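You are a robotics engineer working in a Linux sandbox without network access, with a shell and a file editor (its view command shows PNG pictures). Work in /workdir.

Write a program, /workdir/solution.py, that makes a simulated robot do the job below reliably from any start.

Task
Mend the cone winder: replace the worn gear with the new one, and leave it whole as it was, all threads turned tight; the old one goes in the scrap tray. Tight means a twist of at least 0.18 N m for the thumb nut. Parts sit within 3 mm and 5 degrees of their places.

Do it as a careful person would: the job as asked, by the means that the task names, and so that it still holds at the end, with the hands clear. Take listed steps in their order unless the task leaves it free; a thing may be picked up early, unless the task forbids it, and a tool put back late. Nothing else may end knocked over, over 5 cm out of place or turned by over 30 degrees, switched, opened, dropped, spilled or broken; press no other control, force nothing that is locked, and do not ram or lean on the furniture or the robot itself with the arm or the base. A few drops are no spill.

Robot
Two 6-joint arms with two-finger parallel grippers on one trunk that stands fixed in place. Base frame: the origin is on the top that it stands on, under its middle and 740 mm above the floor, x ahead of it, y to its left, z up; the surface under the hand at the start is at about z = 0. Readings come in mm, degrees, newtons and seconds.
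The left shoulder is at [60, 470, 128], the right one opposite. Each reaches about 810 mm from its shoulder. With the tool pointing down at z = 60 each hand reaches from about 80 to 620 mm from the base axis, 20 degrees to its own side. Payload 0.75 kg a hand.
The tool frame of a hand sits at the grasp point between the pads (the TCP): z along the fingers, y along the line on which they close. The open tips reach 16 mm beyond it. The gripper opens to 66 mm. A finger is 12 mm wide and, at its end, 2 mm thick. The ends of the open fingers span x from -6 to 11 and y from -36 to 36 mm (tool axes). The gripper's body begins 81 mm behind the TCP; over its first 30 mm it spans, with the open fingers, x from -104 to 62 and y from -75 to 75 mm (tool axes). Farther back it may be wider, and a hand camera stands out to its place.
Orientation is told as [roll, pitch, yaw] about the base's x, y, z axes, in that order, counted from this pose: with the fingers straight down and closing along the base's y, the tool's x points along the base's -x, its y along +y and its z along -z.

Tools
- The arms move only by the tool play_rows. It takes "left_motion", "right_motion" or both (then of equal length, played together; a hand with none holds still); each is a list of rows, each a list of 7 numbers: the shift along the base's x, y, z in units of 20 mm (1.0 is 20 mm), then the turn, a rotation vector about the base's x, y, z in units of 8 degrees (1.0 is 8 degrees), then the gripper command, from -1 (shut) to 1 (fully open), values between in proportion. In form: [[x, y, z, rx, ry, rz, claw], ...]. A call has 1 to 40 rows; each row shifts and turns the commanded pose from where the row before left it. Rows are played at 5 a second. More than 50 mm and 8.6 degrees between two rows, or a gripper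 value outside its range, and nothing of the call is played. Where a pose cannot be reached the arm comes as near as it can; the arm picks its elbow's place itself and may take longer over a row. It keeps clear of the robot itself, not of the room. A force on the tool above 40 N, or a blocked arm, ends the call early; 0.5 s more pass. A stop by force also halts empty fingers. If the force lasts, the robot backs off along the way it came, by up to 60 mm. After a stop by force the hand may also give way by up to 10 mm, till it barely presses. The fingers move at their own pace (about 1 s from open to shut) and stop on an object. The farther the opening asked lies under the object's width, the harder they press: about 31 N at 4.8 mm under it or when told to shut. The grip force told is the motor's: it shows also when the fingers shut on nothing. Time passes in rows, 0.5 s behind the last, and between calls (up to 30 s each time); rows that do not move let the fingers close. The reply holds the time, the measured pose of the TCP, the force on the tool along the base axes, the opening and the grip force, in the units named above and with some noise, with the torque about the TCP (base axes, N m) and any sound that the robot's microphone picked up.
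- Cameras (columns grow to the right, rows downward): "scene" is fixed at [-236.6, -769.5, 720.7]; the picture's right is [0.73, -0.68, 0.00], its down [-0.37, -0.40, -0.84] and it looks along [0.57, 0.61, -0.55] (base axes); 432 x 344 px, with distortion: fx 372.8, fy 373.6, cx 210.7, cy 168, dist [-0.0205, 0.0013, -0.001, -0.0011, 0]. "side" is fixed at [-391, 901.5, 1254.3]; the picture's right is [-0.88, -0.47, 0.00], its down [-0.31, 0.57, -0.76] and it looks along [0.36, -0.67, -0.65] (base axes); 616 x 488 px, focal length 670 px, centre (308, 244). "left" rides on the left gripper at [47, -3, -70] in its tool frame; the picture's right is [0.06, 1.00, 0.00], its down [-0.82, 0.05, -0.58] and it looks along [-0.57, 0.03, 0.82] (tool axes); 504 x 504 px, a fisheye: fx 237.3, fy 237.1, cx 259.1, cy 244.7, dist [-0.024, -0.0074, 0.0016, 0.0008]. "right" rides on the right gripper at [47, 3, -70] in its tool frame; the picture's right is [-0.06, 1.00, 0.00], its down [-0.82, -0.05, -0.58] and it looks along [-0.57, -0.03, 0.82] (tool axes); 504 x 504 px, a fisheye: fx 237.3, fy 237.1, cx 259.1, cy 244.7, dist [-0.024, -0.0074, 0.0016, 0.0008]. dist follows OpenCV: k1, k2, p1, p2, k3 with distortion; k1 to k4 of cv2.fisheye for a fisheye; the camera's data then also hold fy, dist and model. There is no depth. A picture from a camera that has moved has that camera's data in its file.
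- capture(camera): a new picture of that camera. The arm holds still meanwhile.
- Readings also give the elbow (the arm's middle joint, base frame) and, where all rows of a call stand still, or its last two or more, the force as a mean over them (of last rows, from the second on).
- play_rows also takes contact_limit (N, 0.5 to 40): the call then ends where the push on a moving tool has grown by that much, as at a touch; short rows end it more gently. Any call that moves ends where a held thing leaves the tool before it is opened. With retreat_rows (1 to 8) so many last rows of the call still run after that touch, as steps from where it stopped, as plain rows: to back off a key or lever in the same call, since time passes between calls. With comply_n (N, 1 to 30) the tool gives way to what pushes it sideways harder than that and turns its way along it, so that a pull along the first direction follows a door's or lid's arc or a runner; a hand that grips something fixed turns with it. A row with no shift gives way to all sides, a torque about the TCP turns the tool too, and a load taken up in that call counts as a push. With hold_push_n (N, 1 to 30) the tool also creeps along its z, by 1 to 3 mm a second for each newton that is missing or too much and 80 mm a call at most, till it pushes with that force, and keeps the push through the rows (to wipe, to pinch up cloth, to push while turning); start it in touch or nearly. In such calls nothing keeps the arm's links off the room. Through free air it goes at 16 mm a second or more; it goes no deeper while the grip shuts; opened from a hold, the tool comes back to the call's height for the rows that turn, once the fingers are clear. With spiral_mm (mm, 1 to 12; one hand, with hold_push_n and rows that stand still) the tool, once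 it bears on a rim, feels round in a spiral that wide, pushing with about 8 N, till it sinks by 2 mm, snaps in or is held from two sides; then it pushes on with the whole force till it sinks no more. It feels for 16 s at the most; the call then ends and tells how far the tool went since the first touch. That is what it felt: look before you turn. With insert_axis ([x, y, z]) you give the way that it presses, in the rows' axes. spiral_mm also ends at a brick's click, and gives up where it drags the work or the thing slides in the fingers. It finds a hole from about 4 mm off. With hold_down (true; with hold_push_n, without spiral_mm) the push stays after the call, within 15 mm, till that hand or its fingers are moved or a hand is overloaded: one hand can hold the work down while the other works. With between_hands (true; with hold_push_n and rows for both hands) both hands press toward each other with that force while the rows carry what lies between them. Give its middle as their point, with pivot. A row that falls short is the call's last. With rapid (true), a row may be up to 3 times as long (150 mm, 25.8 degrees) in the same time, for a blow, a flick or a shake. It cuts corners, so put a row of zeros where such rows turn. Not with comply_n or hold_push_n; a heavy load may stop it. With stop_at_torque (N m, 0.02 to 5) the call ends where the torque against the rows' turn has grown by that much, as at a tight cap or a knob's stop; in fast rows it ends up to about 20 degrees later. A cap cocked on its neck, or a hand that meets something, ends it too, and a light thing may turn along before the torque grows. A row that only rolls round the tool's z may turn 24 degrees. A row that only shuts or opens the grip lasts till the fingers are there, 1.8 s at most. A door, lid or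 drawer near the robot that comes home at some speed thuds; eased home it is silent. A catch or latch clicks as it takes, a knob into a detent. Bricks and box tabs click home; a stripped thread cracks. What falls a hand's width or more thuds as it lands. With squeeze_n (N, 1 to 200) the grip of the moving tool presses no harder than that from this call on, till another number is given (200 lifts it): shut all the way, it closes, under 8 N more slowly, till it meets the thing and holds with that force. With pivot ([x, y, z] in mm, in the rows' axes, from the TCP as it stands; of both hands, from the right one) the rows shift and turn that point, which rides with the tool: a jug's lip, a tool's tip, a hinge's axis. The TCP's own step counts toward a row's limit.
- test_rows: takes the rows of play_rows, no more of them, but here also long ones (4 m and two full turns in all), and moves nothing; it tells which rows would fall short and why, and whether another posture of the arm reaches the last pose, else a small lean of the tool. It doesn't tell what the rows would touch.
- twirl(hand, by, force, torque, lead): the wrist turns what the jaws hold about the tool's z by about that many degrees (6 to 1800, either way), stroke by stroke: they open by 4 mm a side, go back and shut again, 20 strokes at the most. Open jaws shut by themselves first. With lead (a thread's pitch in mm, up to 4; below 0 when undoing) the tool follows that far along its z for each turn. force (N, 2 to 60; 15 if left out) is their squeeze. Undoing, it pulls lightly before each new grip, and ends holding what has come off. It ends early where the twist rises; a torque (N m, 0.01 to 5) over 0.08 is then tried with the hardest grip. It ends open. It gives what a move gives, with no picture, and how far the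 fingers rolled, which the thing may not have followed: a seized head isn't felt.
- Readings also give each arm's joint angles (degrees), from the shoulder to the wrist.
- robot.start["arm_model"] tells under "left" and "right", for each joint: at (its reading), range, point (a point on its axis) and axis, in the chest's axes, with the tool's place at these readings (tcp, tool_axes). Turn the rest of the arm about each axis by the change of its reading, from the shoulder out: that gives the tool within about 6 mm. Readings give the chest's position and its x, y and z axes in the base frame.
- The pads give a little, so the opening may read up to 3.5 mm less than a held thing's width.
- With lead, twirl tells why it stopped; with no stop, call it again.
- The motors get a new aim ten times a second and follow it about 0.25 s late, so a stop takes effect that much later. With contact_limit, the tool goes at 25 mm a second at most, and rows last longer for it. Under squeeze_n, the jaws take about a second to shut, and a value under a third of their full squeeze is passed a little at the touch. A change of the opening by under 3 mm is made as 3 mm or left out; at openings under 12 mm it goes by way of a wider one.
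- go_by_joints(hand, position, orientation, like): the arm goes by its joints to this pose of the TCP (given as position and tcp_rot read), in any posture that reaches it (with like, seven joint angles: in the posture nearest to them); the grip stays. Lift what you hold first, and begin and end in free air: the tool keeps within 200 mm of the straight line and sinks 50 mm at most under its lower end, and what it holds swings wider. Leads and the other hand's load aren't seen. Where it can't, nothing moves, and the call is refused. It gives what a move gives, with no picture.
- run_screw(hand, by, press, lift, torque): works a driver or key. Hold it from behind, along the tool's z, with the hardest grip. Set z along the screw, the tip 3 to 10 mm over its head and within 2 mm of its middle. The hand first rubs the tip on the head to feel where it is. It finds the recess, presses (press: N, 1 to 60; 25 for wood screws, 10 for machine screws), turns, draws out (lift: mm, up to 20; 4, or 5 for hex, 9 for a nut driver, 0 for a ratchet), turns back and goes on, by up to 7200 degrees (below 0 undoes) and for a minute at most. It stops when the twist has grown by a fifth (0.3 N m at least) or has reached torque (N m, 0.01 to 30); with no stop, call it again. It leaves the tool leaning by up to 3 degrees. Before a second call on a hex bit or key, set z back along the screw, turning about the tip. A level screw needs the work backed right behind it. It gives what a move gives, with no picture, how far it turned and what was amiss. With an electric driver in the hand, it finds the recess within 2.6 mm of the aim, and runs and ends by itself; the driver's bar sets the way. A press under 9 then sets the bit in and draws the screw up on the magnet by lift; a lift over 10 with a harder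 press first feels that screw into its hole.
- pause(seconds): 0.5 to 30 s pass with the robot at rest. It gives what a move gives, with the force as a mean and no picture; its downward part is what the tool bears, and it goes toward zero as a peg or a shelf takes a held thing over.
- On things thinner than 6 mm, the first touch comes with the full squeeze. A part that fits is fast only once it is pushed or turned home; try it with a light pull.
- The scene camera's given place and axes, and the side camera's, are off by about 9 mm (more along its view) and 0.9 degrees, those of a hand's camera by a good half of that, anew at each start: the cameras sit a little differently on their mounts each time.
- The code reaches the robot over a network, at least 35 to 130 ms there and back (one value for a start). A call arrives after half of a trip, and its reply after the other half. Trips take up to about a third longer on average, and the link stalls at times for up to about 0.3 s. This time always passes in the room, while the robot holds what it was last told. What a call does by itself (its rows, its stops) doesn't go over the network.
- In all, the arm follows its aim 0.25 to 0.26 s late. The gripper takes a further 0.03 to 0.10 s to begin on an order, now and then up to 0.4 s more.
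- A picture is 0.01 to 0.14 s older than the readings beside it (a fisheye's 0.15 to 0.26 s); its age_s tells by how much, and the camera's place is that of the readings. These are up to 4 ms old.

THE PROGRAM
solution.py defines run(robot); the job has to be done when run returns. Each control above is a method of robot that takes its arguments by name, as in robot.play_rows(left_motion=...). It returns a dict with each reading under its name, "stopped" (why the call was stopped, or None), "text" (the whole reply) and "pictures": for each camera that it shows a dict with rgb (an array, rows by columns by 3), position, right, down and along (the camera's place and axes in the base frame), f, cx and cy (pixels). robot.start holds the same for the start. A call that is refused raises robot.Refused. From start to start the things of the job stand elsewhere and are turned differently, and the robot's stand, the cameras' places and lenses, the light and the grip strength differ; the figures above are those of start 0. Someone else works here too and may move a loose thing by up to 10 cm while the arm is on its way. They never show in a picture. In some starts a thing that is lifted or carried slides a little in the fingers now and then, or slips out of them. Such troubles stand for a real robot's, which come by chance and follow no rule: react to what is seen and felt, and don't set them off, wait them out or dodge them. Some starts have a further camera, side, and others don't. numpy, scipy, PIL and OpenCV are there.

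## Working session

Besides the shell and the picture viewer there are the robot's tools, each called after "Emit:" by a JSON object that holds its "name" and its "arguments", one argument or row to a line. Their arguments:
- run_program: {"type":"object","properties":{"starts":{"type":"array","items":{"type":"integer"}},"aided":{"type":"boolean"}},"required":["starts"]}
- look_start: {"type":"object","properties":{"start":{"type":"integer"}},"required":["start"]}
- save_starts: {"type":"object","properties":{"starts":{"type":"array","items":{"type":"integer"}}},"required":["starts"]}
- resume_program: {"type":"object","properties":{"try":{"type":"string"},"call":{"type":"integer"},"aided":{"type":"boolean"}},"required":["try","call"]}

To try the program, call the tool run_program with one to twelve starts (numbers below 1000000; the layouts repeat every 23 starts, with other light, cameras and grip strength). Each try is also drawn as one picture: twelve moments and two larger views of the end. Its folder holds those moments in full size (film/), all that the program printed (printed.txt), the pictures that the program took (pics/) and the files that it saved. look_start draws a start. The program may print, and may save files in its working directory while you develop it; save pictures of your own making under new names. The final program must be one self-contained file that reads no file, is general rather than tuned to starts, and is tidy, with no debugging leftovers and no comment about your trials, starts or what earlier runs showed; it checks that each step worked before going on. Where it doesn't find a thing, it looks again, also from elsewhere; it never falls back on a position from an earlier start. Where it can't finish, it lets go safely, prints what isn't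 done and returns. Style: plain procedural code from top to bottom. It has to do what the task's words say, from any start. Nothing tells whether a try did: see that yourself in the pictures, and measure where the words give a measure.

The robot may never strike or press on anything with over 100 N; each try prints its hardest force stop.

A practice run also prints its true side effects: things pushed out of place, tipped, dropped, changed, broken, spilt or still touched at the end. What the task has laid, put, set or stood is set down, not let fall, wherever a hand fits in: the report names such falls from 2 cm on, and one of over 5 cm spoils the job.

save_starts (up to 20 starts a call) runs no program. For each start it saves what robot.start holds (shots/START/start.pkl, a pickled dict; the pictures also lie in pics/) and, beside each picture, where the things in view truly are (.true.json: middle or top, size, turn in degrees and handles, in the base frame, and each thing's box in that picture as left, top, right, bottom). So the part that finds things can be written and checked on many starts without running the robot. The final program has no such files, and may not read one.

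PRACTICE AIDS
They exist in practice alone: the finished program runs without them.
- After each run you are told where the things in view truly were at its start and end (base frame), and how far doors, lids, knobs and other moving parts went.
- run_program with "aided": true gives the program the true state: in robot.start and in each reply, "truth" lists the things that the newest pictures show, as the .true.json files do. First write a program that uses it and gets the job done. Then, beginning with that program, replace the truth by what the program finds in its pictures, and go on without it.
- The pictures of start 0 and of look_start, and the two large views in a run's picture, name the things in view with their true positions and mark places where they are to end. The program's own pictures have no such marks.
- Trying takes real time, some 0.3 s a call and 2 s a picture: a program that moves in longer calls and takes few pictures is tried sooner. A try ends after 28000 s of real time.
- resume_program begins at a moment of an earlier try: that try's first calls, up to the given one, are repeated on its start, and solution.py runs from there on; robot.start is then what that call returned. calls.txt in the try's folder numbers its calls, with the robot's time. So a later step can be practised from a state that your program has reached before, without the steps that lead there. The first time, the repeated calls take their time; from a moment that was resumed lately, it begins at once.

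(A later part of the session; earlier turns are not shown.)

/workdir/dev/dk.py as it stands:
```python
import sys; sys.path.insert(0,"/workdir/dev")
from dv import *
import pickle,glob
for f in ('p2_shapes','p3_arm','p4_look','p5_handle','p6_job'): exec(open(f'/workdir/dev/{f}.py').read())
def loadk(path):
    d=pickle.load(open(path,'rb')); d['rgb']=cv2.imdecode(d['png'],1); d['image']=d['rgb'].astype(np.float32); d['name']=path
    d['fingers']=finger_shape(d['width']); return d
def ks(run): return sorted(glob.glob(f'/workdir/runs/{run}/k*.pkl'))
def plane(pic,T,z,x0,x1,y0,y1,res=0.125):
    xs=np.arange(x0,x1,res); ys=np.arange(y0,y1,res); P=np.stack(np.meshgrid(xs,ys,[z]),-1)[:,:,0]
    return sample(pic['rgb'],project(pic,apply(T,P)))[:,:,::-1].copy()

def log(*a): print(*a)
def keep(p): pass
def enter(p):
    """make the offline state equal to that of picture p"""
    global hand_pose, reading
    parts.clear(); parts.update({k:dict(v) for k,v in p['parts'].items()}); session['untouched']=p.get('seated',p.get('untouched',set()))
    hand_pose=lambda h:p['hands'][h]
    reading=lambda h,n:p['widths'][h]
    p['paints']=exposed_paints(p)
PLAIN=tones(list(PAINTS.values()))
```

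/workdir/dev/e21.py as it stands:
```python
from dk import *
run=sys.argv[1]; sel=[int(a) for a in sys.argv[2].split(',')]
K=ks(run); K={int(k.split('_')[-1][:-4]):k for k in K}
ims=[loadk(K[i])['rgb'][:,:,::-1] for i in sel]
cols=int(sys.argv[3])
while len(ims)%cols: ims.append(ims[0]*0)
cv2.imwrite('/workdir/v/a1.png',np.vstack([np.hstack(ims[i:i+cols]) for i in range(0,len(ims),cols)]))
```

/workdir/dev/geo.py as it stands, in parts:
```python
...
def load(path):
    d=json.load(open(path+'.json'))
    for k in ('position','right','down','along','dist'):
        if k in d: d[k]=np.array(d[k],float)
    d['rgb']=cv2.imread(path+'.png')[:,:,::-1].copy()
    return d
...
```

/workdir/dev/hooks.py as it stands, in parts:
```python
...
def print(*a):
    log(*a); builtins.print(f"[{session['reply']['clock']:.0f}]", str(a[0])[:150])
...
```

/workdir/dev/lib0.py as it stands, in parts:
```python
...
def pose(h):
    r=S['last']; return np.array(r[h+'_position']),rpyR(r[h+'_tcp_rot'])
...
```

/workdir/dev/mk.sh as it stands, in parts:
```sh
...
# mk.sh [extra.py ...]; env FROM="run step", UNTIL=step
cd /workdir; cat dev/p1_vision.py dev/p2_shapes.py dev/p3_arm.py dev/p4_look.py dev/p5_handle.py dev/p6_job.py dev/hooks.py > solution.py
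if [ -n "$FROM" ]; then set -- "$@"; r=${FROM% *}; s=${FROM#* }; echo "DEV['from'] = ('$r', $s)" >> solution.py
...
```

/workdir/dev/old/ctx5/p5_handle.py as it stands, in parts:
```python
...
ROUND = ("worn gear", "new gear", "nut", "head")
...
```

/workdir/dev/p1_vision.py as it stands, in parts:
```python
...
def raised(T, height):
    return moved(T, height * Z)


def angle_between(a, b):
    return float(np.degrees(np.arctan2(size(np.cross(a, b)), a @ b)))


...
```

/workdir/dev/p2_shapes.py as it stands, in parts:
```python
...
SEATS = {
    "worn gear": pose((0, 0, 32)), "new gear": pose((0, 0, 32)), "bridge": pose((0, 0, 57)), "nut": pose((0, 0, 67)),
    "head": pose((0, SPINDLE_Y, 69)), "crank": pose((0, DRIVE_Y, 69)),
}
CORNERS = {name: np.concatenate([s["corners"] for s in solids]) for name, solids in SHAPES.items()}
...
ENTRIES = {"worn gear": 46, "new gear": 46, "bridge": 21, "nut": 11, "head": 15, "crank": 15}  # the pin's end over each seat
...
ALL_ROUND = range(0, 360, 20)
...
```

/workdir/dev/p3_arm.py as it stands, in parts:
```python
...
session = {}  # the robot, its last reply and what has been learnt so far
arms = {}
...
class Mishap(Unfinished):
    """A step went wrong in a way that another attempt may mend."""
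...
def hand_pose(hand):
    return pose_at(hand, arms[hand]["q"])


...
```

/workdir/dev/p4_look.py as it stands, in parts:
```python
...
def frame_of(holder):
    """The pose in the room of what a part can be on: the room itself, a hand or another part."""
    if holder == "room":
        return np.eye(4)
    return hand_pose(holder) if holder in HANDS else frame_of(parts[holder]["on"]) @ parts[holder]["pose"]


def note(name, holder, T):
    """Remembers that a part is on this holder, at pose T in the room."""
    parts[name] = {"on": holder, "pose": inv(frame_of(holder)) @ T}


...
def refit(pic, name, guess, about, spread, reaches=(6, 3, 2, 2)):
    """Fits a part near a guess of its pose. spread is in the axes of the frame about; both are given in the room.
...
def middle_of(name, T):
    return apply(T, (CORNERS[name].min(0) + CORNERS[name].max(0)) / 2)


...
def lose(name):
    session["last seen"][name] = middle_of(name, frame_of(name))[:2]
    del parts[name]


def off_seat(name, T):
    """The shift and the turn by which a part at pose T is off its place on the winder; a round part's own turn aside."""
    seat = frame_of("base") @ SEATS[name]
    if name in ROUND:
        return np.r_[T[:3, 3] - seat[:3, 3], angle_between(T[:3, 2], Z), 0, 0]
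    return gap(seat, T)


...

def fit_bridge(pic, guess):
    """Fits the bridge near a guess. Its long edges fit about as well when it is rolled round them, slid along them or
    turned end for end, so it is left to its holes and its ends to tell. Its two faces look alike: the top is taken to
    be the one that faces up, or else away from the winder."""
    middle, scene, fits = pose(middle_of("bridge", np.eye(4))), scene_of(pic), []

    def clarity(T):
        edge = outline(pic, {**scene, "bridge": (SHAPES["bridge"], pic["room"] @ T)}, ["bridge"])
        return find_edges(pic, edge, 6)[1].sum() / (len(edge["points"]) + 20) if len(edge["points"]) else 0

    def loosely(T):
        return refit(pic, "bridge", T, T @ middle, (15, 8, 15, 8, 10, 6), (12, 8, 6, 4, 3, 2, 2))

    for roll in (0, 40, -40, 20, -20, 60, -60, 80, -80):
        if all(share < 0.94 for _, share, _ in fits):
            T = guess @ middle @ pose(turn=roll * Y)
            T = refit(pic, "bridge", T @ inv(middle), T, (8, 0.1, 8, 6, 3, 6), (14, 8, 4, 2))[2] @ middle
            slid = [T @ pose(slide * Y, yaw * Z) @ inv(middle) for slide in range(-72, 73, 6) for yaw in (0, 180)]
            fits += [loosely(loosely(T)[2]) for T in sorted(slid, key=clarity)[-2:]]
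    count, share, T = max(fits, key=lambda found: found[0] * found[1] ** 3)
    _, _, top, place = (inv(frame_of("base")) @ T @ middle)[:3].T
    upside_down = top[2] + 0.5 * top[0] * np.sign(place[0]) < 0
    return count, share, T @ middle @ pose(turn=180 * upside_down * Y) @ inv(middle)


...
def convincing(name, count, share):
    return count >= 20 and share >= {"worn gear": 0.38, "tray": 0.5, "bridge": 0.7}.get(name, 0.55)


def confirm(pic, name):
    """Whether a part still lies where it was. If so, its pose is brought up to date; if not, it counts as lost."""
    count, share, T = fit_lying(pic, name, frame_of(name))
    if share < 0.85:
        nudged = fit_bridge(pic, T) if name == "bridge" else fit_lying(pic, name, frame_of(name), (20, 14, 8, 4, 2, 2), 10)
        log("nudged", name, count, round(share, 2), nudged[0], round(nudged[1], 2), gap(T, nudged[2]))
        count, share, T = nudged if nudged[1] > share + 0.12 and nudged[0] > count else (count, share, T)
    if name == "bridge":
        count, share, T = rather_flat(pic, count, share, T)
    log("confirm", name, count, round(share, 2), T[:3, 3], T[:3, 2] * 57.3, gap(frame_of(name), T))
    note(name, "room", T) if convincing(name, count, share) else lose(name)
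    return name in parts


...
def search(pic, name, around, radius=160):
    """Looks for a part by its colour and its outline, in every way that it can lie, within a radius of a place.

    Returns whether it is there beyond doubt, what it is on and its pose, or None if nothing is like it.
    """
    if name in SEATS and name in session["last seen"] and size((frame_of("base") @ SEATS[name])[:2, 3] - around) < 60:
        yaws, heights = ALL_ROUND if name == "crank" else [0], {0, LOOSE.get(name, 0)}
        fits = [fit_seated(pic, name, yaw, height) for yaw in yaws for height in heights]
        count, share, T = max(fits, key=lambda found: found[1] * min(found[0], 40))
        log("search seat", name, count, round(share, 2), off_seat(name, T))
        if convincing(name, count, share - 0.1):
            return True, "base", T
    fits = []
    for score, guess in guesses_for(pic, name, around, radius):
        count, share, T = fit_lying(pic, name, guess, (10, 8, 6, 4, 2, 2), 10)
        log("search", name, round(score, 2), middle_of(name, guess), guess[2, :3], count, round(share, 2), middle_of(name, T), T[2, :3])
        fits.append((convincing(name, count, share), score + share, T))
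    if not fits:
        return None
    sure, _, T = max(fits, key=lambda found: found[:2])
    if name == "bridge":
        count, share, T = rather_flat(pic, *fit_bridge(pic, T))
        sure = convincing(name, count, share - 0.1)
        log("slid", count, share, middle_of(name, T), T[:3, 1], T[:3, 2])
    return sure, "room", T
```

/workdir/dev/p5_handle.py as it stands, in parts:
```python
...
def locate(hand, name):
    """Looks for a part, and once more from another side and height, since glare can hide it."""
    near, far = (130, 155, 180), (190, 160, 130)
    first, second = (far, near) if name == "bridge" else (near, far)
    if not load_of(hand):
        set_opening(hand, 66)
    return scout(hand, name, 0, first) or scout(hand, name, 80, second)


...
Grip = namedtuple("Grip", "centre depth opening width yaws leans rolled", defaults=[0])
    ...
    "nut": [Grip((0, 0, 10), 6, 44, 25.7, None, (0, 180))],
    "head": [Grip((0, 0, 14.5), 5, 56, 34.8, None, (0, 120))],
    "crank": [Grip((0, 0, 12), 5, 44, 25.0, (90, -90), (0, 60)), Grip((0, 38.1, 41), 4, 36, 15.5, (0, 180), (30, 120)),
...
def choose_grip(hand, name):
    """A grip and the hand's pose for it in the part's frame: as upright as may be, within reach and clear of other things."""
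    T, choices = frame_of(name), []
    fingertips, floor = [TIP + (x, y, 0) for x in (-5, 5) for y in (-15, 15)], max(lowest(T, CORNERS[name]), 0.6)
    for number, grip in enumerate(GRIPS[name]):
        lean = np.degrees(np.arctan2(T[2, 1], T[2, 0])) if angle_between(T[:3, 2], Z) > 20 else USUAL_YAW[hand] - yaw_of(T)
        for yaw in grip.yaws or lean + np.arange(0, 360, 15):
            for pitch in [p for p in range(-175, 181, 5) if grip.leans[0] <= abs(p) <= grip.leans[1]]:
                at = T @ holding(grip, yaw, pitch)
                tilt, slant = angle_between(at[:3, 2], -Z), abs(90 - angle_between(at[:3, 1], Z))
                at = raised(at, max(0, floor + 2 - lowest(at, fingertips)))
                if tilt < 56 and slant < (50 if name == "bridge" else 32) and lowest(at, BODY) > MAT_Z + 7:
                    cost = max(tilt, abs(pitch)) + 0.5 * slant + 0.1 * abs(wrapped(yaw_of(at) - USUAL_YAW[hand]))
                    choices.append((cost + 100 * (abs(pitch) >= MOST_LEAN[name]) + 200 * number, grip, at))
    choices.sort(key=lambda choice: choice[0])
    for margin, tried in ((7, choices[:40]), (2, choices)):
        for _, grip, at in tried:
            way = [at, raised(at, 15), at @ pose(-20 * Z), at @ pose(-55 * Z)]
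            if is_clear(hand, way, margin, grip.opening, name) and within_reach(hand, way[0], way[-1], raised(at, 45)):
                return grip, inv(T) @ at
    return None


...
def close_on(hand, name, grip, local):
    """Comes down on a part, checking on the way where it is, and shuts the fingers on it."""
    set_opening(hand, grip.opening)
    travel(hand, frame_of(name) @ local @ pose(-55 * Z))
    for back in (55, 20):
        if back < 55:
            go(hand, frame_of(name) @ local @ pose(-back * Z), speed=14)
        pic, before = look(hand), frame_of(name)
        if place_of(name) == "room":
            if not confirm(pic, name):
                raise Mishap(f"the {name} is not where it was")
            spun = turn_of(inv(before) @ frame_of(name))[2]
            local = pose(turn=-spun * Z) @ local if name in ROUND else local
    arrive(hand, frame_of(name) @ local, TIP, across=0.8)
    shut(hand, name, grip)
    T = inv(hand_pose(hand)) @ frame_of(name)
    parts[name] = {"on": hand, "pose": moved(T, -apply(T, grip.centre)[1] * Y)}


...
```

```bash
cd /workdir; grep -A22 "DROP" runs/069_start650/log.txt | cut -c1-200; echo; grep -A50 "DROP" runs/069_start654/log.txt | grep -v "look" | cut -c1-200; echo;  sed -n '/DROP nut/,/shut nut/p' runs/069_start649/log.txt | grep -v "look\|route" | cut -c1-200
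```

```text
[418] DROP nut [  4.3   19.96 108.89]
[421] TRUE thumb nut [259.0, 30.0, 75.0] -51.0 0
[421] Mishap: the nut has slipped out of the fingers
[428] route left [  7.  21. 151.] [ 20. 230. 195.] 45 at 195 14
[433] route left [ 22. 230. 195.] [  4.  56. 130.] 90 at 195 14
[438] look left bo140/140 ba198/207 br147/156 [ 0.24 -0.19  0.07  0.01  0.01  0.01] [  5.  55. 127.] [-1.2   0.4  -0.48] [-1.15  0.55 -0.38]
[438] search seat nut 26 0.29 [ 0.02 -0.02  0.38  0.04  0.    0.  ]
[438] search nut 0.73 [ 3.27 22.45 78.55] [0.07 0.73 0.68] 52 0.49 [ 5.28 21.55 76.91] [0.08 0.75 0.65]
[438] search nut 0.71 [ 2.22 21.26 75.2 ] [0. 0. 1.] 71 0.72 [ 4.59 20.48 73.35] [-0.   -0.02  1.  ]
[438] search nut 0.7 [ 6.12 21.02 78.59] [0.05 0.74 0.67] 32 0.3 [ 5.39 20.08 78.24] [0.06 0.73 0.68]
[438] search nut 0.69 [ 5.35 21.47 78.6 ] [0.05 0.72 0.69] 43 0.4 [ 5.77 20.87 77.64] [0.04 0.73 0.68]
[438] search nut 0.69 [ 5.02 21.05 78.55] [0.07 0.73 0.68] 50 0.44 [ 5.1  20.37 78.22] [0.08 0.71 0.69]
[438] search nut 0.68 [ 2.4  22.48 78.59] [0.05 0.74 0.67] 52 0.49 [ 4.47 22.05 76.98] [0.06 0.78 0.62]
[438] search nut 0.68 [ 5.47 20.46 78.59] [0.05 0.74 0.67] 39 0.36 [ 5.58 20.17 77.8 ] [0.07 0.73 0.68]
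[438] search nut 0.68 [ 2.37 22.47 78.6 ] [0.05 0.72 0.69] 36 0.34 [ 3.84 21.25 78.1 ] [0.05 0.74 0.68]
[440] route left [  5.  55. 127.] [  5.  55. 130.] 90 at 130 14
[441] look left bo141/141 ba205/212 br148/148 [ 0.02 -0.23  0.08 -0.01 -0.03  0.01] [  5.  54. 128.] [-1.21  0.52 -0.51] [-1.3   0.53 -0.48]
[441] nudged nut 63 0.59 66 0.62 [ 0.13 -0.22  0.15 -0.47 -0.59  0.04]
[441] confirm nut 63 0.59 [ 4.97 21.19 64.1 ] [-0.49 -0.79 57.29] [ 0.38  0.84 -1.1   1.75 -0.52  0.  ]
[454] route left [  5.  53. 155.] [ 20. 230. 195.] 45 at 195 14
[462] Stopped, as neither hand can get at the nut. Not done: take the nut off; take the bridge off; put the worn gear in the tray; put the new gear in; put the bridge back; put the nut back and turn i

[154] DROP head [  2.08 -46.36 142.58]
[156] TRUE winding head [264.0, -20.0, 108.0] -100.0 37
[156] Mishap: the head has slipped out of the fingers
[162] route right [  3. -53. 166.] [  20. -230.  195.] -40 at 225 14
[171] route left [  1.  11. 127.] [ 20. 230. 195.] 45 at 195 14
[178] route right [  20. -230.  193.] [  7. -79. 130.] -80 at 193 14
[182] search seat head 8 0.13 [-0.08  0.07  5.77  0.13  0.    0.  ]
[182] search head 0.73 [ 13.55 -35.32  92.78] [-0.36  0.88 -0.31] 21 0.2 [ 11.41 -33.39  92.33] [-0.36  0.87 -0.33]
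[182] search head 0.73 [ 13.55 -35.32  94.38] [-0.36  0.9  -0.26] 9 0.08 [ 13.48 -35.91  93.88] [-0.36  0.9  -0.26]
[182] search head 0.73 [ 13.41 -34.35  94.31] [-0.34  0.94 -0.04] 33 0.33 [ 12.28 -31.76  94.58] [-0.34  0.94 -0.03]
[182] search head 0.73 [ 13.41 -34.35  94.48] [-0.32  0.95  0.01] 33 0.32 [ 12.39 -31.56  94.95] [-0.32  0.95  0.  ]
[182] search head 0.7 [  6.56 -37.16  95.04] [-0.14  0.98  0.15] 16 0.14 [  4.65 -35.4   95.63] [-0.14  0.98  0.13]
[182] search head 0.7 [  6.56 -37.16  95.6 ] [-0.18  0.97  0.19] 20 0.18 [  6.29 -32.33  95.58] [-0.18  0.97  0.19]
[182] search head 0.66 [ 15.03 -41.96  84.62] [-0.25  0.83 -0.51] 7 0.06 [ 14.68 -44.87  84.68] [-0.25  0.82 -0.51]
[182] search head 0.66 [ 15.03 -41.96  91.55] [-0.28  0.86 -0.42] 7 0.06 [ 12.9  -39.3   91.32] [-0.29  0.86 -0.42]
[182] search head 0.65 [ 19.87 -10.35  90.25] [ 0.37  0.89 -0.27] 7 0.07 [19.93 -9.07 90.46] [ 0.37  0.89 -0.26]
[182] search head 0.65 [ 19.87 -10.35  91.81] [ 0.24  0.87 -0.42] 9 0.09 [17.65 -8.38 91.7 ] [ 0.24  0.87 -0.43]
[182] search head 0.6 [33.12 -8.78 79.11] [-0.09  0.8  -0.6 ] 13 0.13 [32.87 -8.39 78.56] [-0.07  0.8  -0.59]
[182] search head 0.6 [33.12 -8.78 84.75] [ 0.09  0.85 -0.51] 11 0.11 [32.5  -6.71 84.59] [ 0.09  0.86 -0.51]
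[182] search head 0.59 [ 17.97 -10.85  88.8 ] [ 0.42  0.91 -0.04] 26 0.28 [ 15.64 -12.69  89.13] [ 0.42  0.91 -0.04]
[182] search head 0.59 [ 17.97 -10.85  94.9 ] [ 0.34  0.9  -0.28] 21 0.22 [ 16.58 -12.69  94.89] [ 0.33  0.9  -0.27]
[182] search head 0.58 [ 37.74 -47.51  78.92] [-0.41  0.81 -0.43] 10 0.1 [ 36.92 -50.8   79.  ] [-0.4   0.81 -0.43]
[182] search head 0.58 [ 37.74 -47.51  86.52] [-0.01  0.86 -0.51] 12 0.11 [ 33.37 -44.97  86.51] [-0.01  0.86 -0.5 ]
[182] route right [  6. -79. 128.] [ 18. -66. 130.] -80 at 130 14
[186] search seat head 6 0.08 [0.08 0.02 4.57 0.18 0.   0.  ]
[186] search head 0.72 [ 13.31 -31.46  93.52] [-0.36  0.88 -0.31] 21 0.17 [ 11.39 -31.74  93.46] [-0.36  0.88 -0.31]
[186] search head 0.72 [ 13.31 -31.46  94.38] [-0.36  0.9  -0.26] 26 0.22 [ 11.71 -30.51  94.37] [-0.37  0.9  -0.24]
[186] search head 0.72 [  9.45 -31.95  98.77] [-0.2   0.98 -0.09] 25 0.23 [  9.8  -33.76  98.67] [-0.2   0.97 -0.12]
[186] search head 0.72 [  9.45 -31.95  97.58] [-0.27  0.96 -0.01] 20 0.2 [ 10.34 -34.26  97.67] [-0.27  0.96 -0.04]
[186] search head 0.71 [ 11.71 -24.51  96.89] [ 0.24  0.94 -0.25] 24 0.22 [  9.58 -24.39  96.37] [ 0.24  0.93 -0.26]
[186] search head 0.71 [ 11.71 -24.51  96.28] [ 0.31  0.93 -0.22] 26 0.23 [  9.34 -24.21  95.11] [ 0.31  0.93 -0.21]
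[186] search head 0.71 [ 14.   -26.02  83.1 ] [ 0.08  0.8  -0.6 ] 24 0.22 [ 16.79 -27.16  82.87] [ 0.05  0.8  -0.6 ]
[186] search head 0.71 [ 14.   -26.02  91.16] [ 0.21  0.86 -0.46] 23 0.2 [ 13.75 -28.7   91.27] [ 0.2   0.87 -0.46]
[186] search head 0.69 [  5.69 -31.14  95.63] [-0.09  0.99  0.05] 19 0.18 [  5.23 -32.17  95.36] [-0.09  1.    0.03]
[186] search head 0.69 [  5.69 -31.14  96.71] [-0.2   0.98  0.07] 16 0.15 [  5.01 -32.93  96.46] [-0.21  0.98  0.07]
[186] search head 0.67 [ 13.05 -32.78  86.93] [-0.25  0.83 -0.51] 18 0.17 [ 11.83 -34.73  86.46] [-0.25  0.82 -0.52]
[186] search head 0.67 [ 13.05 -32.78  90.37] [-0.26  0.85 -0.46] 16 0.15 [ 11.74 -35.69  90.39] [-0.26  0.84 -0.48]
[186] search head 0.64 [ 12.7  -23.28  96.13] [ 0.36  0.93 -0.06] 18 0.17 [ 11.21 -22.08  95.87] [ 0.36  0.93 -0.08]
[186] search head 0.64 [ 12.7  -23.28  94.93] [ 0.36  0.93 -0.  ] 15 0.14 [ 10.26 -22.27  94.71] [ 0.36  0.93 -0.01]
[186] search head 0.62 [ 14.86 -23.8   82.36] [-0.19  0.88 -0.44] 18 0.16 [ 10.71 -22.85  81.82] [-0.18  0.87 -0.45]
[186] search head 0.62 [ 14.86 -23.8   89.21] [ 0.18  0.87 -0.46] 19 0.16 [ 10.56 -25.11  89.23] [ 0.19  0.86 -0.47]
[186] route right [ 18. -65. 130.] [ 40. -51. 130.] -30 at 130 14

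[700] DROP nut [ 19.42  70.54 105.05]
[704] TRUE thumb nut [382.0, 66.0, 19.0] -25.0 180
[704] Mishap: the nut has slipped out of the fingers
[720] search nut 0.9 [123.88  56.44  21.73] [-0.05  0.68  0.73] 46 0.45 [123.44  55.98  21.22] [-0.05  0.69  0.73]
[720] search nut 0.9 [123.88  56.44  21.68] [-0.08  0.64  0.76] 47 0.42 [123.63  55.92  21.17] [-0.07  0.65  0.75]
[720] search nut 0.9 [123.88  56.44  21.72] [-0.05  0.67  0.74] 45 0.53 [124.46  57.89  21.59] [-0.05  0.65  0.76]
[720] search nut 0.9 [123.88  56.44  22.49] [0.05 0.74 0.67] 43 0.54 [124.92  57.87  22.43] [0.06 0.73 0.69]
[720] search nut 0.88 [120.06  55.49  24.19] [0.05 1.   0.03] 57 0.57 [119.18  55.52  23.78] [0.05 1.   0.02]
[720] search nut 0.88 [120.1   57.12  24.27] [0. 1. 0.] 62 0.61 [119.04  56.54  24.43] [ 0.    1.   -0.02]
[720] search nut 0.88 [120.06  55.49  24.3 ] [0. 1. 0.] 71 0.64 [119.23  56.33  24.21] [ 0.    1.   -0.03]
[720] search nut 0.87 [123.88  56.44  21.77] [-0.06  0.67  0.74] 63 0.56 [121.    55.15  21.37] [-0.06  0.68  0.73]
[720] search nut 0.87 [123.88  56.44  22.45] [0.07 0.73 0.68] 64 0.57 [120.23  55.15  22.02] [0.07 0.72 0.69]
[720] search nut 0.87 [127.79  55.73  19.1 ] [ 0.  0. -1.] 99 0.93 [125.86  56.15  19.09] [ 0.01 -0.01 -1.  ]
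[720] search nut 0.87 [123.89  56.44  24.19] [0.05 1.   0.03] 75 0.66 [123.23  57.85  23.85] [0.04 1.   0.03]
[723] confirm nut 97 0.99 [127.18  55.38  26.83] [ -0.77  -0.67 -57.29] [ 1.37 -0.7  -0.4  -1.19  1.1   0.  ]
[725] confirm nut 92 0.94 [126.77  55.42  26.38] [ -0.66  -1.32 -57.28] [-0.41  0.04 -0.46 -0.65 -0.11  0.  ]
[733] nudged nut 58 0.55 60 0.57 [ 0.13  0.07  0.06 -0.39  0.41  0.03]
[733] confirm nut 58 0.55 [127.46  54.67  25.94] [ -0.47  -1.29 -57.28] [ 0.69 -0.75 -0.43  0.02 -0.19  0.05]
[733] Mishap: the nut is not where it was
[748] search nut 0.94 [127.46  56.17  19.1 ] [ 0.  0. -1.] 94 0.96 [126.74  55.47  18.69] [ 0.    0.01 -1.  ]
[748] search nut 0.92 [127.46  56.17  19.1 ] [0. 0. 1.] 74 0.76 [126.8   55.71  17.95] [-0.   -0.01  1.  ]
[748] search nut 0.88 [127.65  53.2   21.72] [-0.05  0.67  0.74] 72 0.63 [126.98  54.3   20.5 ] [-0.05  0.69  0.72]
[748] search nut 0.88 [126.29  53.11  21.77] [-0.06  0.67  0.74] 65 0.57 [125.59  54.77  21.07] [-0.07  0.69  0.72]
[748] search nut 0.88 [126.29  53.11  22.45] [0.07 0.73 0.68] 55 0.49 [125.37  54.96  22.29] [0.07 0.73 0.68]
[748] search nut 0.87 [126.19  54.57  21.73] [-0.05  0.68  0.73] 64 0.56 [125.42  54.96  21.2 ] [-0.06  0.68  0.73]
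[748] search nut 0.87 [126.19  54.57  21.68] [-0.08  0.64  0.76] 66 0.59 [125.48  54.92  20.77] [-0.09  0.66  0.75]
[748] search nut 0.87 [128.92  54.74  20.96] [0.06 0.59 0.81] 46 0.43 [128.12  55.69  20.44] [0.06 0.6  0.8 ]
[748] search nut 0.87 [128.92  54.74  22.45] [0.07 0.73 0.68] 56 0.48 [127.5   53.82  22.22] [0.07 0.72 0.69]
[748] search nut 0.87 [127.56  54.66  21.55] [-0.08  0.64  0.76] 58 0.52 [126.93  53.94  21.16] [-0.07  0.65  0.75]
[748] search nut 0.85 [128.83  56.21  21.72] [-0.05  0.67  0.74] 53 0.49 [127.97  56.63  21.67] [-0.05  0.66  0.75]
[751] confirm nut 92 0.94 [126.94  55.54  26.89] [ -0.13  -1.37 -57.28] [ 0.2  -0.03  0.05 -0.65  0.16 -0.  ]
[758] nudged nut 58 0.55 59 0.56 [ 0.   -0.03 -0.06  0.05 -0.   -0.03]
[758] confirm nut 58 0.55 [127.4   54.74  26.26] [  0.04  -1.97 -57.27] [ 0.46 -0.8  -0.63 -0.6  -0.17 -0.  ]
[758] Mishap: the nut is not where it was
[774] search nut 0.95 [126.64  55.41  19.1 ] [ 0.  0. -1.] 93 0.95 [126.8   55.27  18.99] [-0.01  0.   -1.  ]
[774] search nut 0.93 [126.64  55.41  19.1 ] [0. 0. 1.] 80 0.82 [126.82  55.33  17.89] [-0.01 -0.    1.  ]
[774] search nut 0.88 [128.1   53.98  21.55] [-0.08  0.64  0.76] 53 0.49 [127.63  54.54  20.82] [-0.07  0.64  0.76]
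[774] search nut 0.87 [126.75  53.91  21.77] [-0.06  0.67  0.74] 62 0.54 [126.11  54.23  20.89] [-0.06  0.68  0.73]
[774] search nut 0.87 [126.75  53.91  22.45] [0.07 0.73 0.68] 55 0.49 [125.82  54.59  22.15] [0.07 0.73 0.68]
[774] search nut 0.87 [126.75  53.91  21.72] [-0.05  0.67  0.74] 70 0.61 [126.8   54.36  20.28] [-0.05  0.69  0.72]
[774] search nut 0.87 [128.1   53.98  20.96] [0.06 0.59 0.81] 52 0.49 [128.04  55.24  20.08] [0.06 0.6  0.8 ]
[774] search nut 0.87 [128.1   53.98  22.45] [0.07 0.73 0.68] 47 0.41 [127.96  53.92  22.15] [0.07 0.72 0.69]
[774] search nut 0.86 [125.4   53.83  21.73] [-0.05  0.68  0.73] 60 0.53 [125.34  54.99  21.28] [-0.05  0.68  0.73]
[774] search nut 0.86 [125.4   53.83  21.68] [-0.08  0.64  0.76] 67 0.6 [125.46  54.88  20.8 ] [-0.08  0.66  0.75]
[774] search nut 0.85 [125.31  55.28  21.72] [-0.05  0.67  0.74] 56 0.52 [125.65  55.84  21.39] [-0.06  0.66  0.75]
[774] search nut 0.85 [125.31  55.28  22.49] [0.05 0.74 0.67] 48 0.42 [125.2   55.12  22.41] [0.05 0.72 0.69]
[777] confirm nut 104 0.98 [126.82  55.61  26.61] [ -0.59   0.37 -57.3 ] [-0.04  0.33 -0.53  0.43  0.15 -0.01]
[784] nudged nut 55 0.52 52 0.49 [ 0.53 -1.07 -0.86 -0.57  0.09  0.18]
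[784] confirm nut 55 0.52 [126.6   54.64  26.48] [  0.04   0.52 -57.3 ] [-0.22 -0.97 -0.13  0.15 -0.63 -0.01]
[784] Mishap: the nut is not where it was
[801] search nut 0.95 [127.06  56.14  19.1 ] [ 0.  0. -1.] 97 0.99 [126.76  55.45  19.02] [ 0.    0.02 -1.  ]
[801] search nut 0.93 [127.06  56.14  19.1 ] [0. 0. 1.] 82 0.84 [126.76  55.63  18.11] [-0.   -0.01  1.  ]
[801] search nut 0.88 [125.83  54.58  21.77] [-0.06  0.67  0.74] 71 0.62 [126.02  54.25  20.85] [-0.07  0.68  0.73]
[801] search nut 0.88 [125.83  54.58  22.45] [0.07 0.73 0.68] 66 0.58 [125.81  54.24  21.86] [0.07 0.72 0.69]
[801] search nut 0.88 [127.25  53.21  21.72] [-0.05  0.67  0.74] 69 0.61 [126.77  54.1   20.7 ] [-0.05  0.68  0.73]
[801] search nut 0.87 [128.51  54.72  20.96] [0.06 0.59 0.81] 53 0.5 [127.82  55.32  20.01] [0.07 0.6  0.8 ]
[801] search nut 0.87 [128.51  54.72  22.45] [0.07 0.73 0.68] 50 0.44 [128.31  54.77  22.19] [0.08 0.73 0.68]
[801] search nut 0.87 [128.51  54.72  21.55] [-0.08  0.64  0.76] 58 0.54 [127.5   54.66  20.81] [-0.07  0.64  0.76]
[801] search nut 0.87 [125.82  54.58  21.73] [-0.05  0.68  0.73] 64 0.57 [125.54  54.85  21.04] [-0.07  0.68  0.73]
[801] search nut 0.87 [125.82  54.58  21.68] [-0.08  0.64  0.76] 64 0.57 [125.6   54.84  20.65] [-0.09  0.66  0.75]
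[801] search nut 0.85 [125.74  56.03  21.72] [-0.05  0.67  0.74] 55 0.51 [125.52  56.22  21.56] [-0.05  0.65  0.75]
[801] search nut 0.85 [125.74  56.03  22.49] [0.05 0.74 0.67] 53 0.46 [124.95  56.29  22.45] [0.04 0.73 0.68]
[804] confirm nut 97 0.99 [126.63  55.72  27.08] [ -0.04  -1.18 -57.29] [-0.13  0.13 -0.09 -0.22  0.11 -0.  ]
[811] nudged nut 62 0.58 62 0.58 [ 0.03 -0.06 -0.09  0.12  0.38 -0.23]
[811] confirm nut 62 0.58 [127.29  54.67  26.8 ] [  0.7   -1.2  -57.28] [ 0.66 -1.05 -0.28 -0.02 -0.75  0.01]
[814] nudged nut 79 0.75 80 0.75 [-0.01  0.03  0.14 -0.01  0.03  0.26]
[814] confirm nut 79 0.75 [126.95  56.1   26.39] [  0.78  -1.33 -57.28] [-0.35  1.42 -0.41 -0.12 -0.07  0.04]
[819] trim 2 [0.76 0.33 0.2 ] [-0.33  0.42 -1.03 -0.05]
[820] shut nut left [126.45  64.14  26.32] [-28.45  28.22  84.56] F [-0.5, 0.9, 2.2] M [-0.04, 0.07, -0.04] w 25.8 33.8 None []
```

```bash
cd /workdir; sed -n '/DROP/,$p' runs/069_start654/log.txt | awk '!/search head/ || ($0 ~ /\] [0-9]+ 0\.[5-9]/)' | cut -c1-200; ls runs/069_start654/k*; cd dev; python3 e21.py 069_start654 13,14,15,16,17,18 3
```

```text
[154] DROP head [  2.08 -46.36 142.58]
[156] TRUE winding head [264.0, -20.0, 108.0] -100.0 37
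[156] Mishap: the head has slipped out of the fingers
[162] route right [  3. -53. 166.] [  20. -230.  195.] -40 at 225 14
[171] route left [  1.  11. 127.] [ 20. 230. 195.] 45 at 195 14
[178] route right [  20. -230.  193.] [  7. -79. 130.] -80 at 193 14
[182] look right bo166/166 ba100/145 br46/93 nu51/97 cr0/0 [-0.12 -0.07  0.06 -0.01  0.01  0.03] [  6. -79. 128.] [-0.19  0.01  0.07] [-0.04 -0.    0.03]
[182] look right bo166/166 ba99/145 br46/93 nu51/97 cr0/0 [-0.12 -0.02  0.06 -0.01  0.02  0.03] [  6. -79. 128.] [-0.2   0.07  0.08] [-0.04 -0.    0.03]
[182] look right bo166/166 ba97/145 br46/93 nu52/97 cr0/0 [-0.12 -0.09  0.05 -0.01  0.01  0.03] [  6. -79. 128.] [-0.2  -0.02  0.07] [-0.04 -0.    0.03]
[182] look right bo166/166 ba99/145 br46/93 nu51/97 cr0/0 [-0.11  0.05  0.06 -0.01  0.02  0.03] [  6. -79. 128.] [-0.19  0.15  0.08] [-0.04 -0.    0.03]
[182] search seat head 8 0.13 [-0.08  0.07  5.77  0.13  0.    0.  ]
[182] route right [  6. -79. 128.] [ 18. -66. 130.] -80 at 130 14
[186] look right bo172/174 ba131/156 br56/113 nu39/104 cr0/0 [-0.24 -0.07 -0.11 -0.03  0.    0.04] [ 18. -65. 130.] [-0.2   0.05  0.01] [-0.11  0.07  0.05]
[186] look right bo172/174 ba131/156 br56/113 nu39/104 cr0/0 [-0.17 -0.03 -0.08 -0.03  0.02  0.03] [ 18. -65. 130.] [-0.15  0.08  0.01] [-0.11  0.07  0.05]
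[186] look right bo172/174 ba131/156 br56/113 nu40/104 cr0/0 [-0.16 -0.1  -0.08 -0.02  0.02  0.03] [ 18. -65. 130.] [-0.15  0.01  0.01] [-0.11  0.07  0.05]
[186] look right bo172/174 ba131/156 br56/113 nu39/104 cr0/0 [-0.16  0.04 -0.08 -0.03  0.02  0.03] [ 18. -65. 130.] [-0.15  0.16  0.01] [-0.11  0.07  0.05]
[186] search seat head 6 0.08 [0.08 0.02 4.57 0.18 0.   0.  ]
[186] route right [ 18. -65. 130.] [ 40. -51. 130.] -30 at 130 14
[191] look right bo153/158 ba138/174 br80/123 nu61/96 cr9/9 [-0.41  0.02 -0.09 -0.01 -0.09 -0.02] [ 41. -50. 129.] [-0.3   0.1   0.06] [-0.09  0.1   0.01]
[191] look right bo153/158 ba138/174 br80/123 nu60/96 cr9/9 [-0.25  0.   -0.07 -0.01 -0.05 -0.02] [ 41. -50. 129.] [-0.21  0.07  0.06] [-0.09  0.1   0.01]
[191] look right bo153/158 ba138/174 br80/123 nu61/96 cr9/9 [-0.25 -0.08 -0.06 -0.01 -0.05 -0.02] [ 41. -50. 129.] [-0.21 -0.02  0.06] [-0.09  0.1   0.01]
[191] look right bo153/158 ba138/174 br80/123 nu60/96 cr9/9 [-0.25  0.08 -0.06 -0.01 -0.05 -0.02] [ 41. -50. 129.] [-0.21  0.16  0.06] [-0.09  0.1   0.01]
[191] search seat head 15 0.19 [-0.18  0.1   6.23  0.07  0.    0.  ]
[191] route right [ 41. -50. 129.] [ 53. -20. 130.] 20 at 130 14
[196] look right bo106/106 ba195/248 br90/163 nu48/96 cr68/79 [-0.11  0.    0.09 -0.07  0.02 -0.09] [ 52. -19. 129.] [-0.06  0.11  0.03] [-0.11  0.1   0.04]
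[196] look right bo107/107 ba194/248 br90/163 nu48/96 cr68/79 [-0.05 -0.    0.06 -0.05  0.02 -0.05] [ 52. -19. 129.] [-0.01  0.11  0.06] [-0.11  0.1   0.04]
[196] look right bo107/107 ba195/248 br90/163 nu48/96 cr68/79 [-0.05 -0.08  0.06 -0.05  0.02 -0.05] [ 52. -19. 129.] [-0.02  0.03  0.06] [-0.11  0.1   0.04]
[196] look right bo107/107 ba194/248 br90/163 nu48/96 cr68/79 [-0.04  0.07  0.05 -0.05  0.02 -0.06] [ 52. -19. 129.] [-0.01  0.2   0.06] [-0.11  0.1   0.04]
[196] search seat head 7 0.1 [ 0.02  0.08 -0.95  0.33  0.    0.  ]
[196] route right [ 52. -19. 129.] [-63.  -9. 130.] -80 at 130 14
[205] look right bo171/172 ba133/156 br111/129 nu74/77 cr40/42 [ 0.7  -0.3   0.61  0.06  0.23 -0.05] [-62.  -8. 129.] [ 0.54  0.06 -0.08] [-0.08  0.11  0.06]
[205] search head 0.79 [-172.44  -12.07   17.45] [ 0.    0.99 -0.17] 88 0.75 [-172.51  -10.79   17.45] [-0.    0.99 -0.17]
[205] search head 0.74 [-174.56  -12.     17.45] [ 0.    0.99 -0.17] 85 0.73 [-172.54  -10.79   17.45] [ 0.    0.99 -0.17]
[205] route right [-62.  -8. 129.] [-166.  -45.  130.] -80 at 130 14
[209] look right bo103/113 ba0/0 br39/39 nu86/92 cr0/0 [ 0.33 -0.45  0.14  0.02  0.06  0.14] [-167.  -45.  130.] [0.18 0.3  0.06] [-0.    0.16  0.04]
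[209] nudged head 101 0.84 101 0.84 [ 0.  0. -0. -0.  0.  0.]
[209] confirm head 101 0.84 [-187.85  -41.6    23.41] [25.65 50.32 -9.64] [ 0.23 -0.02  0.06  0.02 -0.   -0.19]
[211] route right [-167.  -45.  130.] [-166.  -45.  130.] -80 at 130 14
[212] look right bo107/112 ba0/0 br39/39 nu85/91 cr0/0 [ 0.37 -0.53  0.05 -0.    0.03  0.14] [-167.  -45.  130.] [0.17 0.33 0.04] [0.02 0.17 0.05]
[212] nudged head 100 0.83 100 0.83 [ 0. -0.  0.  0. -0.  0.]
[212] confirm head 100 0.83 [-187.87  -41.39   23.45] [25.66 50.32 -9.62] [-0.02  0.21  0.04  0.02 -0.   -0.02]
[220] route right [-168.  -45.  160.] [  20. -230.  195.] -40 at 195 14
[230] Stopped, as neither hand can get at the head. Not done: take the head off; take the crank off; take the nut off; take the bridge off; put the worn gear in the tray; put the new gear in; put the 
runs/069_start654/k0009.1_0.pkl
runs/069_start654/k0012.4_1.pkl
runs/069_start654/k0015.6_2.pkl
runs/069_start654/k0059.8_3.pkl
runs/069_start654/k0063.1_4.pkl
runs/069_start654/k0066.3_5.pkl
runs/069_start654/k0099.9_6.pkl
runs/069_start654/k0103.5_7.pkl
runs/069_start654/k0107.6_8.pkl
runs/069_start654/k0110.9_9.pkl
runs/069_start654/k0118.1_10.pkl
runs/069_start654/k0137.2_11.pkl
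runs/069_start654/k0139.6_12.pkl
runs/069_start654/k0182.2_13.pkl
runs/069_start654/k0185.5_14.pkl
runs/069_start654/k0191.0_15.pkl
runs/069_start654/k0196.5_16.pkl
runs/069_start654/k0205.3_17.pkl
runs/069_start654/k0209.2_18.pkl
runs/069_start654/k0211.6_19.pkl
```

View /workdir/v/a1.png

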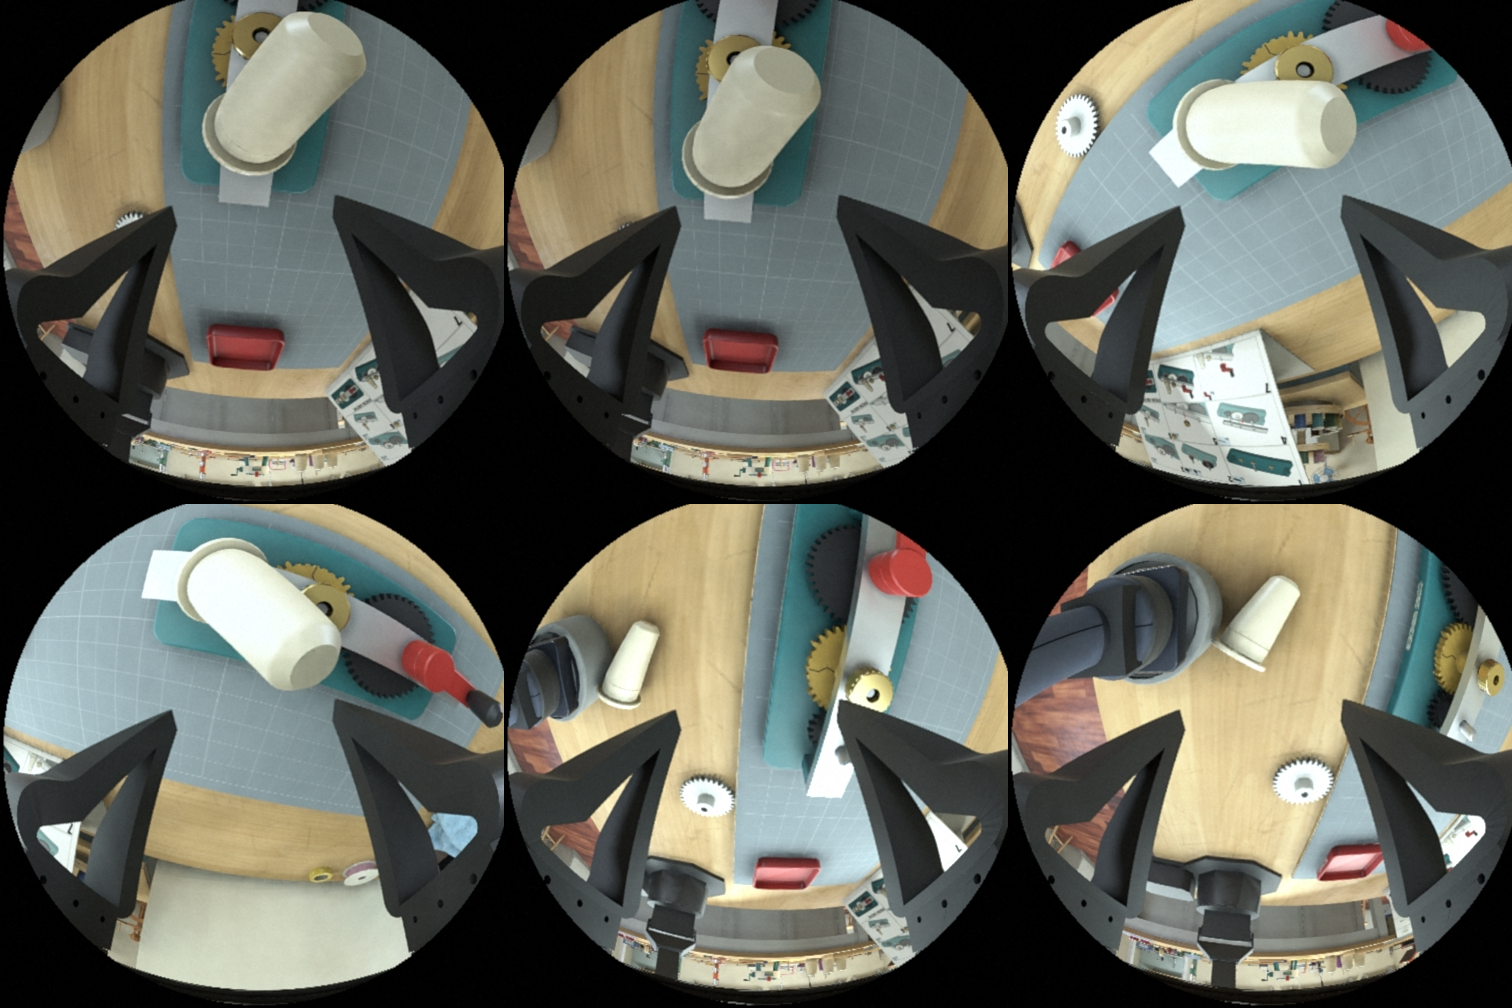

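```bash
cd /workdir/dev; cat > e44.py <<'EOF'
exec(open("/workdir/dev/dk.py").read())
import time as _t
np.set_printoptions(precision=2, suppress=True, linewidth=200)
K=ks('069_start654'); name='head'
for i in (13,14,15,16,17):
    p=loadk(K[i]); enter(p); t=_t.time()
    seat=frame_of('base')@SEATS[name]; fits=[]
    for yaw in range(0,360,30):
        g=seat@pose((ENTRIES[name]-4)*Z,yaw*Z)@pose(turn=30*Y)
        f=refit(p,name,g,g,(3,3,4,15,15,0.1),(30,22,14,8,4,2,2)); fits.append(f)
    fits.sort(key=lambda f:-f[1])
    print(i,round(_t.time()-t,1)); 
    for c,s,T in fits[:3]: print('   ',c,round(s,2),T[:3,3],middle_of(name,T),round(angle_between(T[:3,2],Z)))
EOF
python3 e44.py
```

```text
13 0.4
    96 0.99 [  0.41 -49.06  80.21] [  9.92 -29.89 107.91] 38
    42 0.45 [  0.75 -48.45  80.15] [  6.64 -31.69 110.31] 30
    27 0.31 [  1.42 -48.5   79.33] [ -3.57 -34.59 111.06] 25
14 0.4
    89 0.98 [  0.39 -49.    80.48] [  9.98 -29.86 108.16] 38
    37 0.47 [  0.57 -48.83  80.04] [  2.97 -32.4  110.85] 28
    32 0.35 [ -0.04 -48.86  79.35] [ 13.15 -37.88 109.85] 29
15 0.4
    84 0.88 [  0.33 -49.15  80.39] [  9.82 -29.86 108.  ] 38
    43 0.58 [  0.54 -48.81  79.95] [  6.09 -33.44 110.9 ] 28
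    23 0.24 [ -0.13 -48.46  79.16] [ 13.11 -48.83 111.56] 22
16 0.4
    84 0.88 [  0.46 -49.    80.31] [  9.86 -29.9  108.09] 37
    35 0.38 [  0.61 -48.54  80.01] [  6.89 -31.46 109.91] 31
    25 0.37 [ -0.16 -50.09  80.78] [ -7.87 -63.75 112.07] 27
17 0.4
    10 0.29 [ -0.25 -49.84  79.73] [  8.39 -34.85 110.16] 30
    14 0.29 [  0.79 -49.88  80.14] [-14.81 -41.67 110.37] 30
    15 0.23 [  0.61 -50.12  80.44] [-15.27 -51.13 111.61] 27
```

```bash
cd /workdir/dev; python3 - <<'EOF'
s=open('p4_look.py').read()
s=s.replace('''def fit_bridge(pic, guess):''','''def fit_perched(pic, name):
    """Fits a round part whose hole has caught askew on the end of its pin or shaft."""
    end = frame_of("base") @ SEATS[name] @ pose((ENTRIES[name] - 4) * Z)
    guesses = [end @ pose(turn=yaw * Z) @ pose(turn=tilt * Y) for yaw in ALL_ROUND for tilt in (20, 35)]
    fits = [refit(pic, name, T, T, (3, 3, 4, 15, 15, 0.1), (30, 22, 14, 8, 4, 2, 2)) for T in guesses]
    return max(fits, key=lambda found: found[1] * min(found[0], 40))


def fit_bridge(pic, guess):''')
s=s.replace('''            return True, "base", T
    fits = []''','''            return True, "base", T
        count, share, T = fit_perched(pic, name) if name in ROUND else (0, 0, T)
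        log("search perched", name, count, round(share, 2), off_seat(name, T))
        if convincing(name, count, share - 0.2):
            return True, "room", T
    fits = []''')
s=s.replace('''def confirm(pic, name):
''','''def confirm(pic, name, leniency=0.0):
''')
s=s.replace('''if convincing(name, count, share) else lose(name)''','''if convincing(name, count, share + leniency) else lose(name)''')
open('p4_look.py','w').write(s)
s=open('p5_handle.py').read()
s=s.replace('''            if not confirm(pic, name):
                raise Mishap(f"the {name} is not where it was")
            spun''','''            if not confirm(pic, name, 0.1):
                raise Mishap(f"the {name} is not where it was")
            spun''')
s=s.replace('''    near, far = (130, 155, 180), (190, 160, 130)
''','''    low = max(130, 100 + np.ptp(CORNERS[name][:, 2])) if name not in parts else 130  # a lost part may stand on the winder
    near, far = (low, low + 25, low + 50), (low + 60, low + 30, 130)
''')
s=s.replace('''    "head": [Grip((0, 0, 14.5), 5, 56, 34.8, None, (0, 120))],''','''    "head": [Grip((0, 0, 14.5), 5, 56, 34.8, None, (0, 120)), Grip((0, 0, 48), 4, 40, 28.0, None, (50, 120))],''')
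s=s.replace('''    for margin, tried in ((7, choices[:40]), (2, choices)):
''','''    shallower = [(cost, grip, raised(at, 3)) for cost, grip, at in choices]
    for margin, tried in ((7, choices[:40]), (2, choices), (0, shallower)):
''')
open('p5_handle.py','w').write(s)
EOF
cat > e45.py <<'EOF'
exec(open("/workdir/dev/dk.py").read())
import time as _t
np.set_printoptions(precision=2, suppress=True, linewidth=200)
def log(*a):
    if a[0]!='search': print('     ',*a)
for run,n,idx,name in (('069_start654',3,(13,15,16,19),'head'),('069_start650',5,(-1,),'nut')):
    a,p,*s=pickle.load(open(f'/workdir/runs/{run}/state_{n}.pkl','rb')); arms.update(a); session.update(*s)
    for i in idx:
        p=loadk(ks(run)[i]); enter(p); t=_t.time(); session['last seen'][name]=0
        if name not in parts:
            f=search(p,name,(hand_pose(p['hand'])@pose((35,0,0)))[:2,3]); note(name,f[1],f[2]); print(f[:2])
        print(confirm(p,name))
        if name not in parts: continue
        c=choose_grip(p['hand'],name); print(run,i,c and (c[0],(frame_of(name)@c[1])[:3,3],angle_between(c[1][:3,2],-Z),angle_between((frame_of(name)@c[1])[:3,2],-Z)),round(_t.time()-t,1))
EOF
python3 e45.py
```

```text
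      search seat head 8 0.13 [-0.08  0.07  5.77  0.13  0.    0.  ]
      search perched head 97 1.0 [ 0.48  0.84 11.23 37.73  0.    0.  ]
(True, 'room')
      confirm head 97 1.0 [  0.42 -49.08  80.22] [15.6  31.4  45.32] [ 0.01  0.01 -0.01 -0.03 -0.08 -0.09]
True
069_start654 13 (Grip(centre=(0, 0, 14.5), depth=5, opening=56, width=34.8, yaws=None, leans=(0, 120), rolled=0), array([  6.07, -41.86, 103.11]), 20.0, 19.017105331993665) 2.6
      search seat head 15 0.19 [-0.18  0.1   6.23  0.07  0.    0.  ]
      search perched head 84 0.88 [ 0.4   0.74 11.39 37.92  0.    0.  ]
(True, 'room')
      confirm head 85 0.88 [  0.33 -49.14  80.39] [15.54 31.57 45.22] [ 0.01  0.02  0.   -0.03 -0.14 -0.17]
True
069_start654 15 (Grip(centre=(0, 0, 14.5), depth=5, opening=56, width=34.8, yaws=None, leans=(0, 120), rolled=0), array([  5.99, -41.84, 103.26]), 19.999999999999996, 19.17426576089564) 2.4
      search seat head 7 0.1 [ 0.02  0.08 -0.95  0.33  0.    0.  ]
      search perched head 87 0.89 [ 0.47  0.86 11.3  37.54  0.    0.  ]
(True, 'room')
      confirm head 87 0.89 [  0.45 -49.01  80.29] [15.42 31.32 45.44] [ 0.    0.01 -0.01  0.05  0.08  0.11]
True
069_start654 16 (Grip(centre=(0, 0, 14.5), depth=5, opening=56, width=34.8, yaws=None, leans=(0, 120), rolled=0), array([  6.04, -41.84, 103.22]), 20.000000000000004, 18.83673052135291) 2.6
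      nudged head 100 0.83 100 0.83 [ 0. -0.  0.  0. -0.  0.]
      confirm head 100 0.83 [-187.87  -41.39   23.45] [25.66 50.32 -9.62] [-0.02  0.21  0.04  0.02 -0.   -0.02]
True
069_start654 19 (Grip(centre=(0, 0, 48), depth=4, opening=40, width=28.0, yaws=None, leans=(50, 120), rolled=0), array([-163.24,   -0.19,   27.48]), 80.0, 24.691683276450153) 1.1
      nudged nut 63 0.59 66 0.62 [ 0.13 -0.22  0.15 -0.47 -0.59  0.04]
      confirm nut 63 0.59 [ 4.97 21.19 64.1 ] [-0.49 -0.79 57.29] [ 0.38  0.84 -1.1   1.75 -0.52  0.  ]
True
069_start650 -1 (Grip(centre=(0, 0, 10), depth=6, opening=44, width=25.7, yaws=None, leans=(0, 180), rolled=0), array([ 4.8 , 24.51, 87.15]), 1.8705128151205512e-16, 0.9319432269822238) 2.9
```

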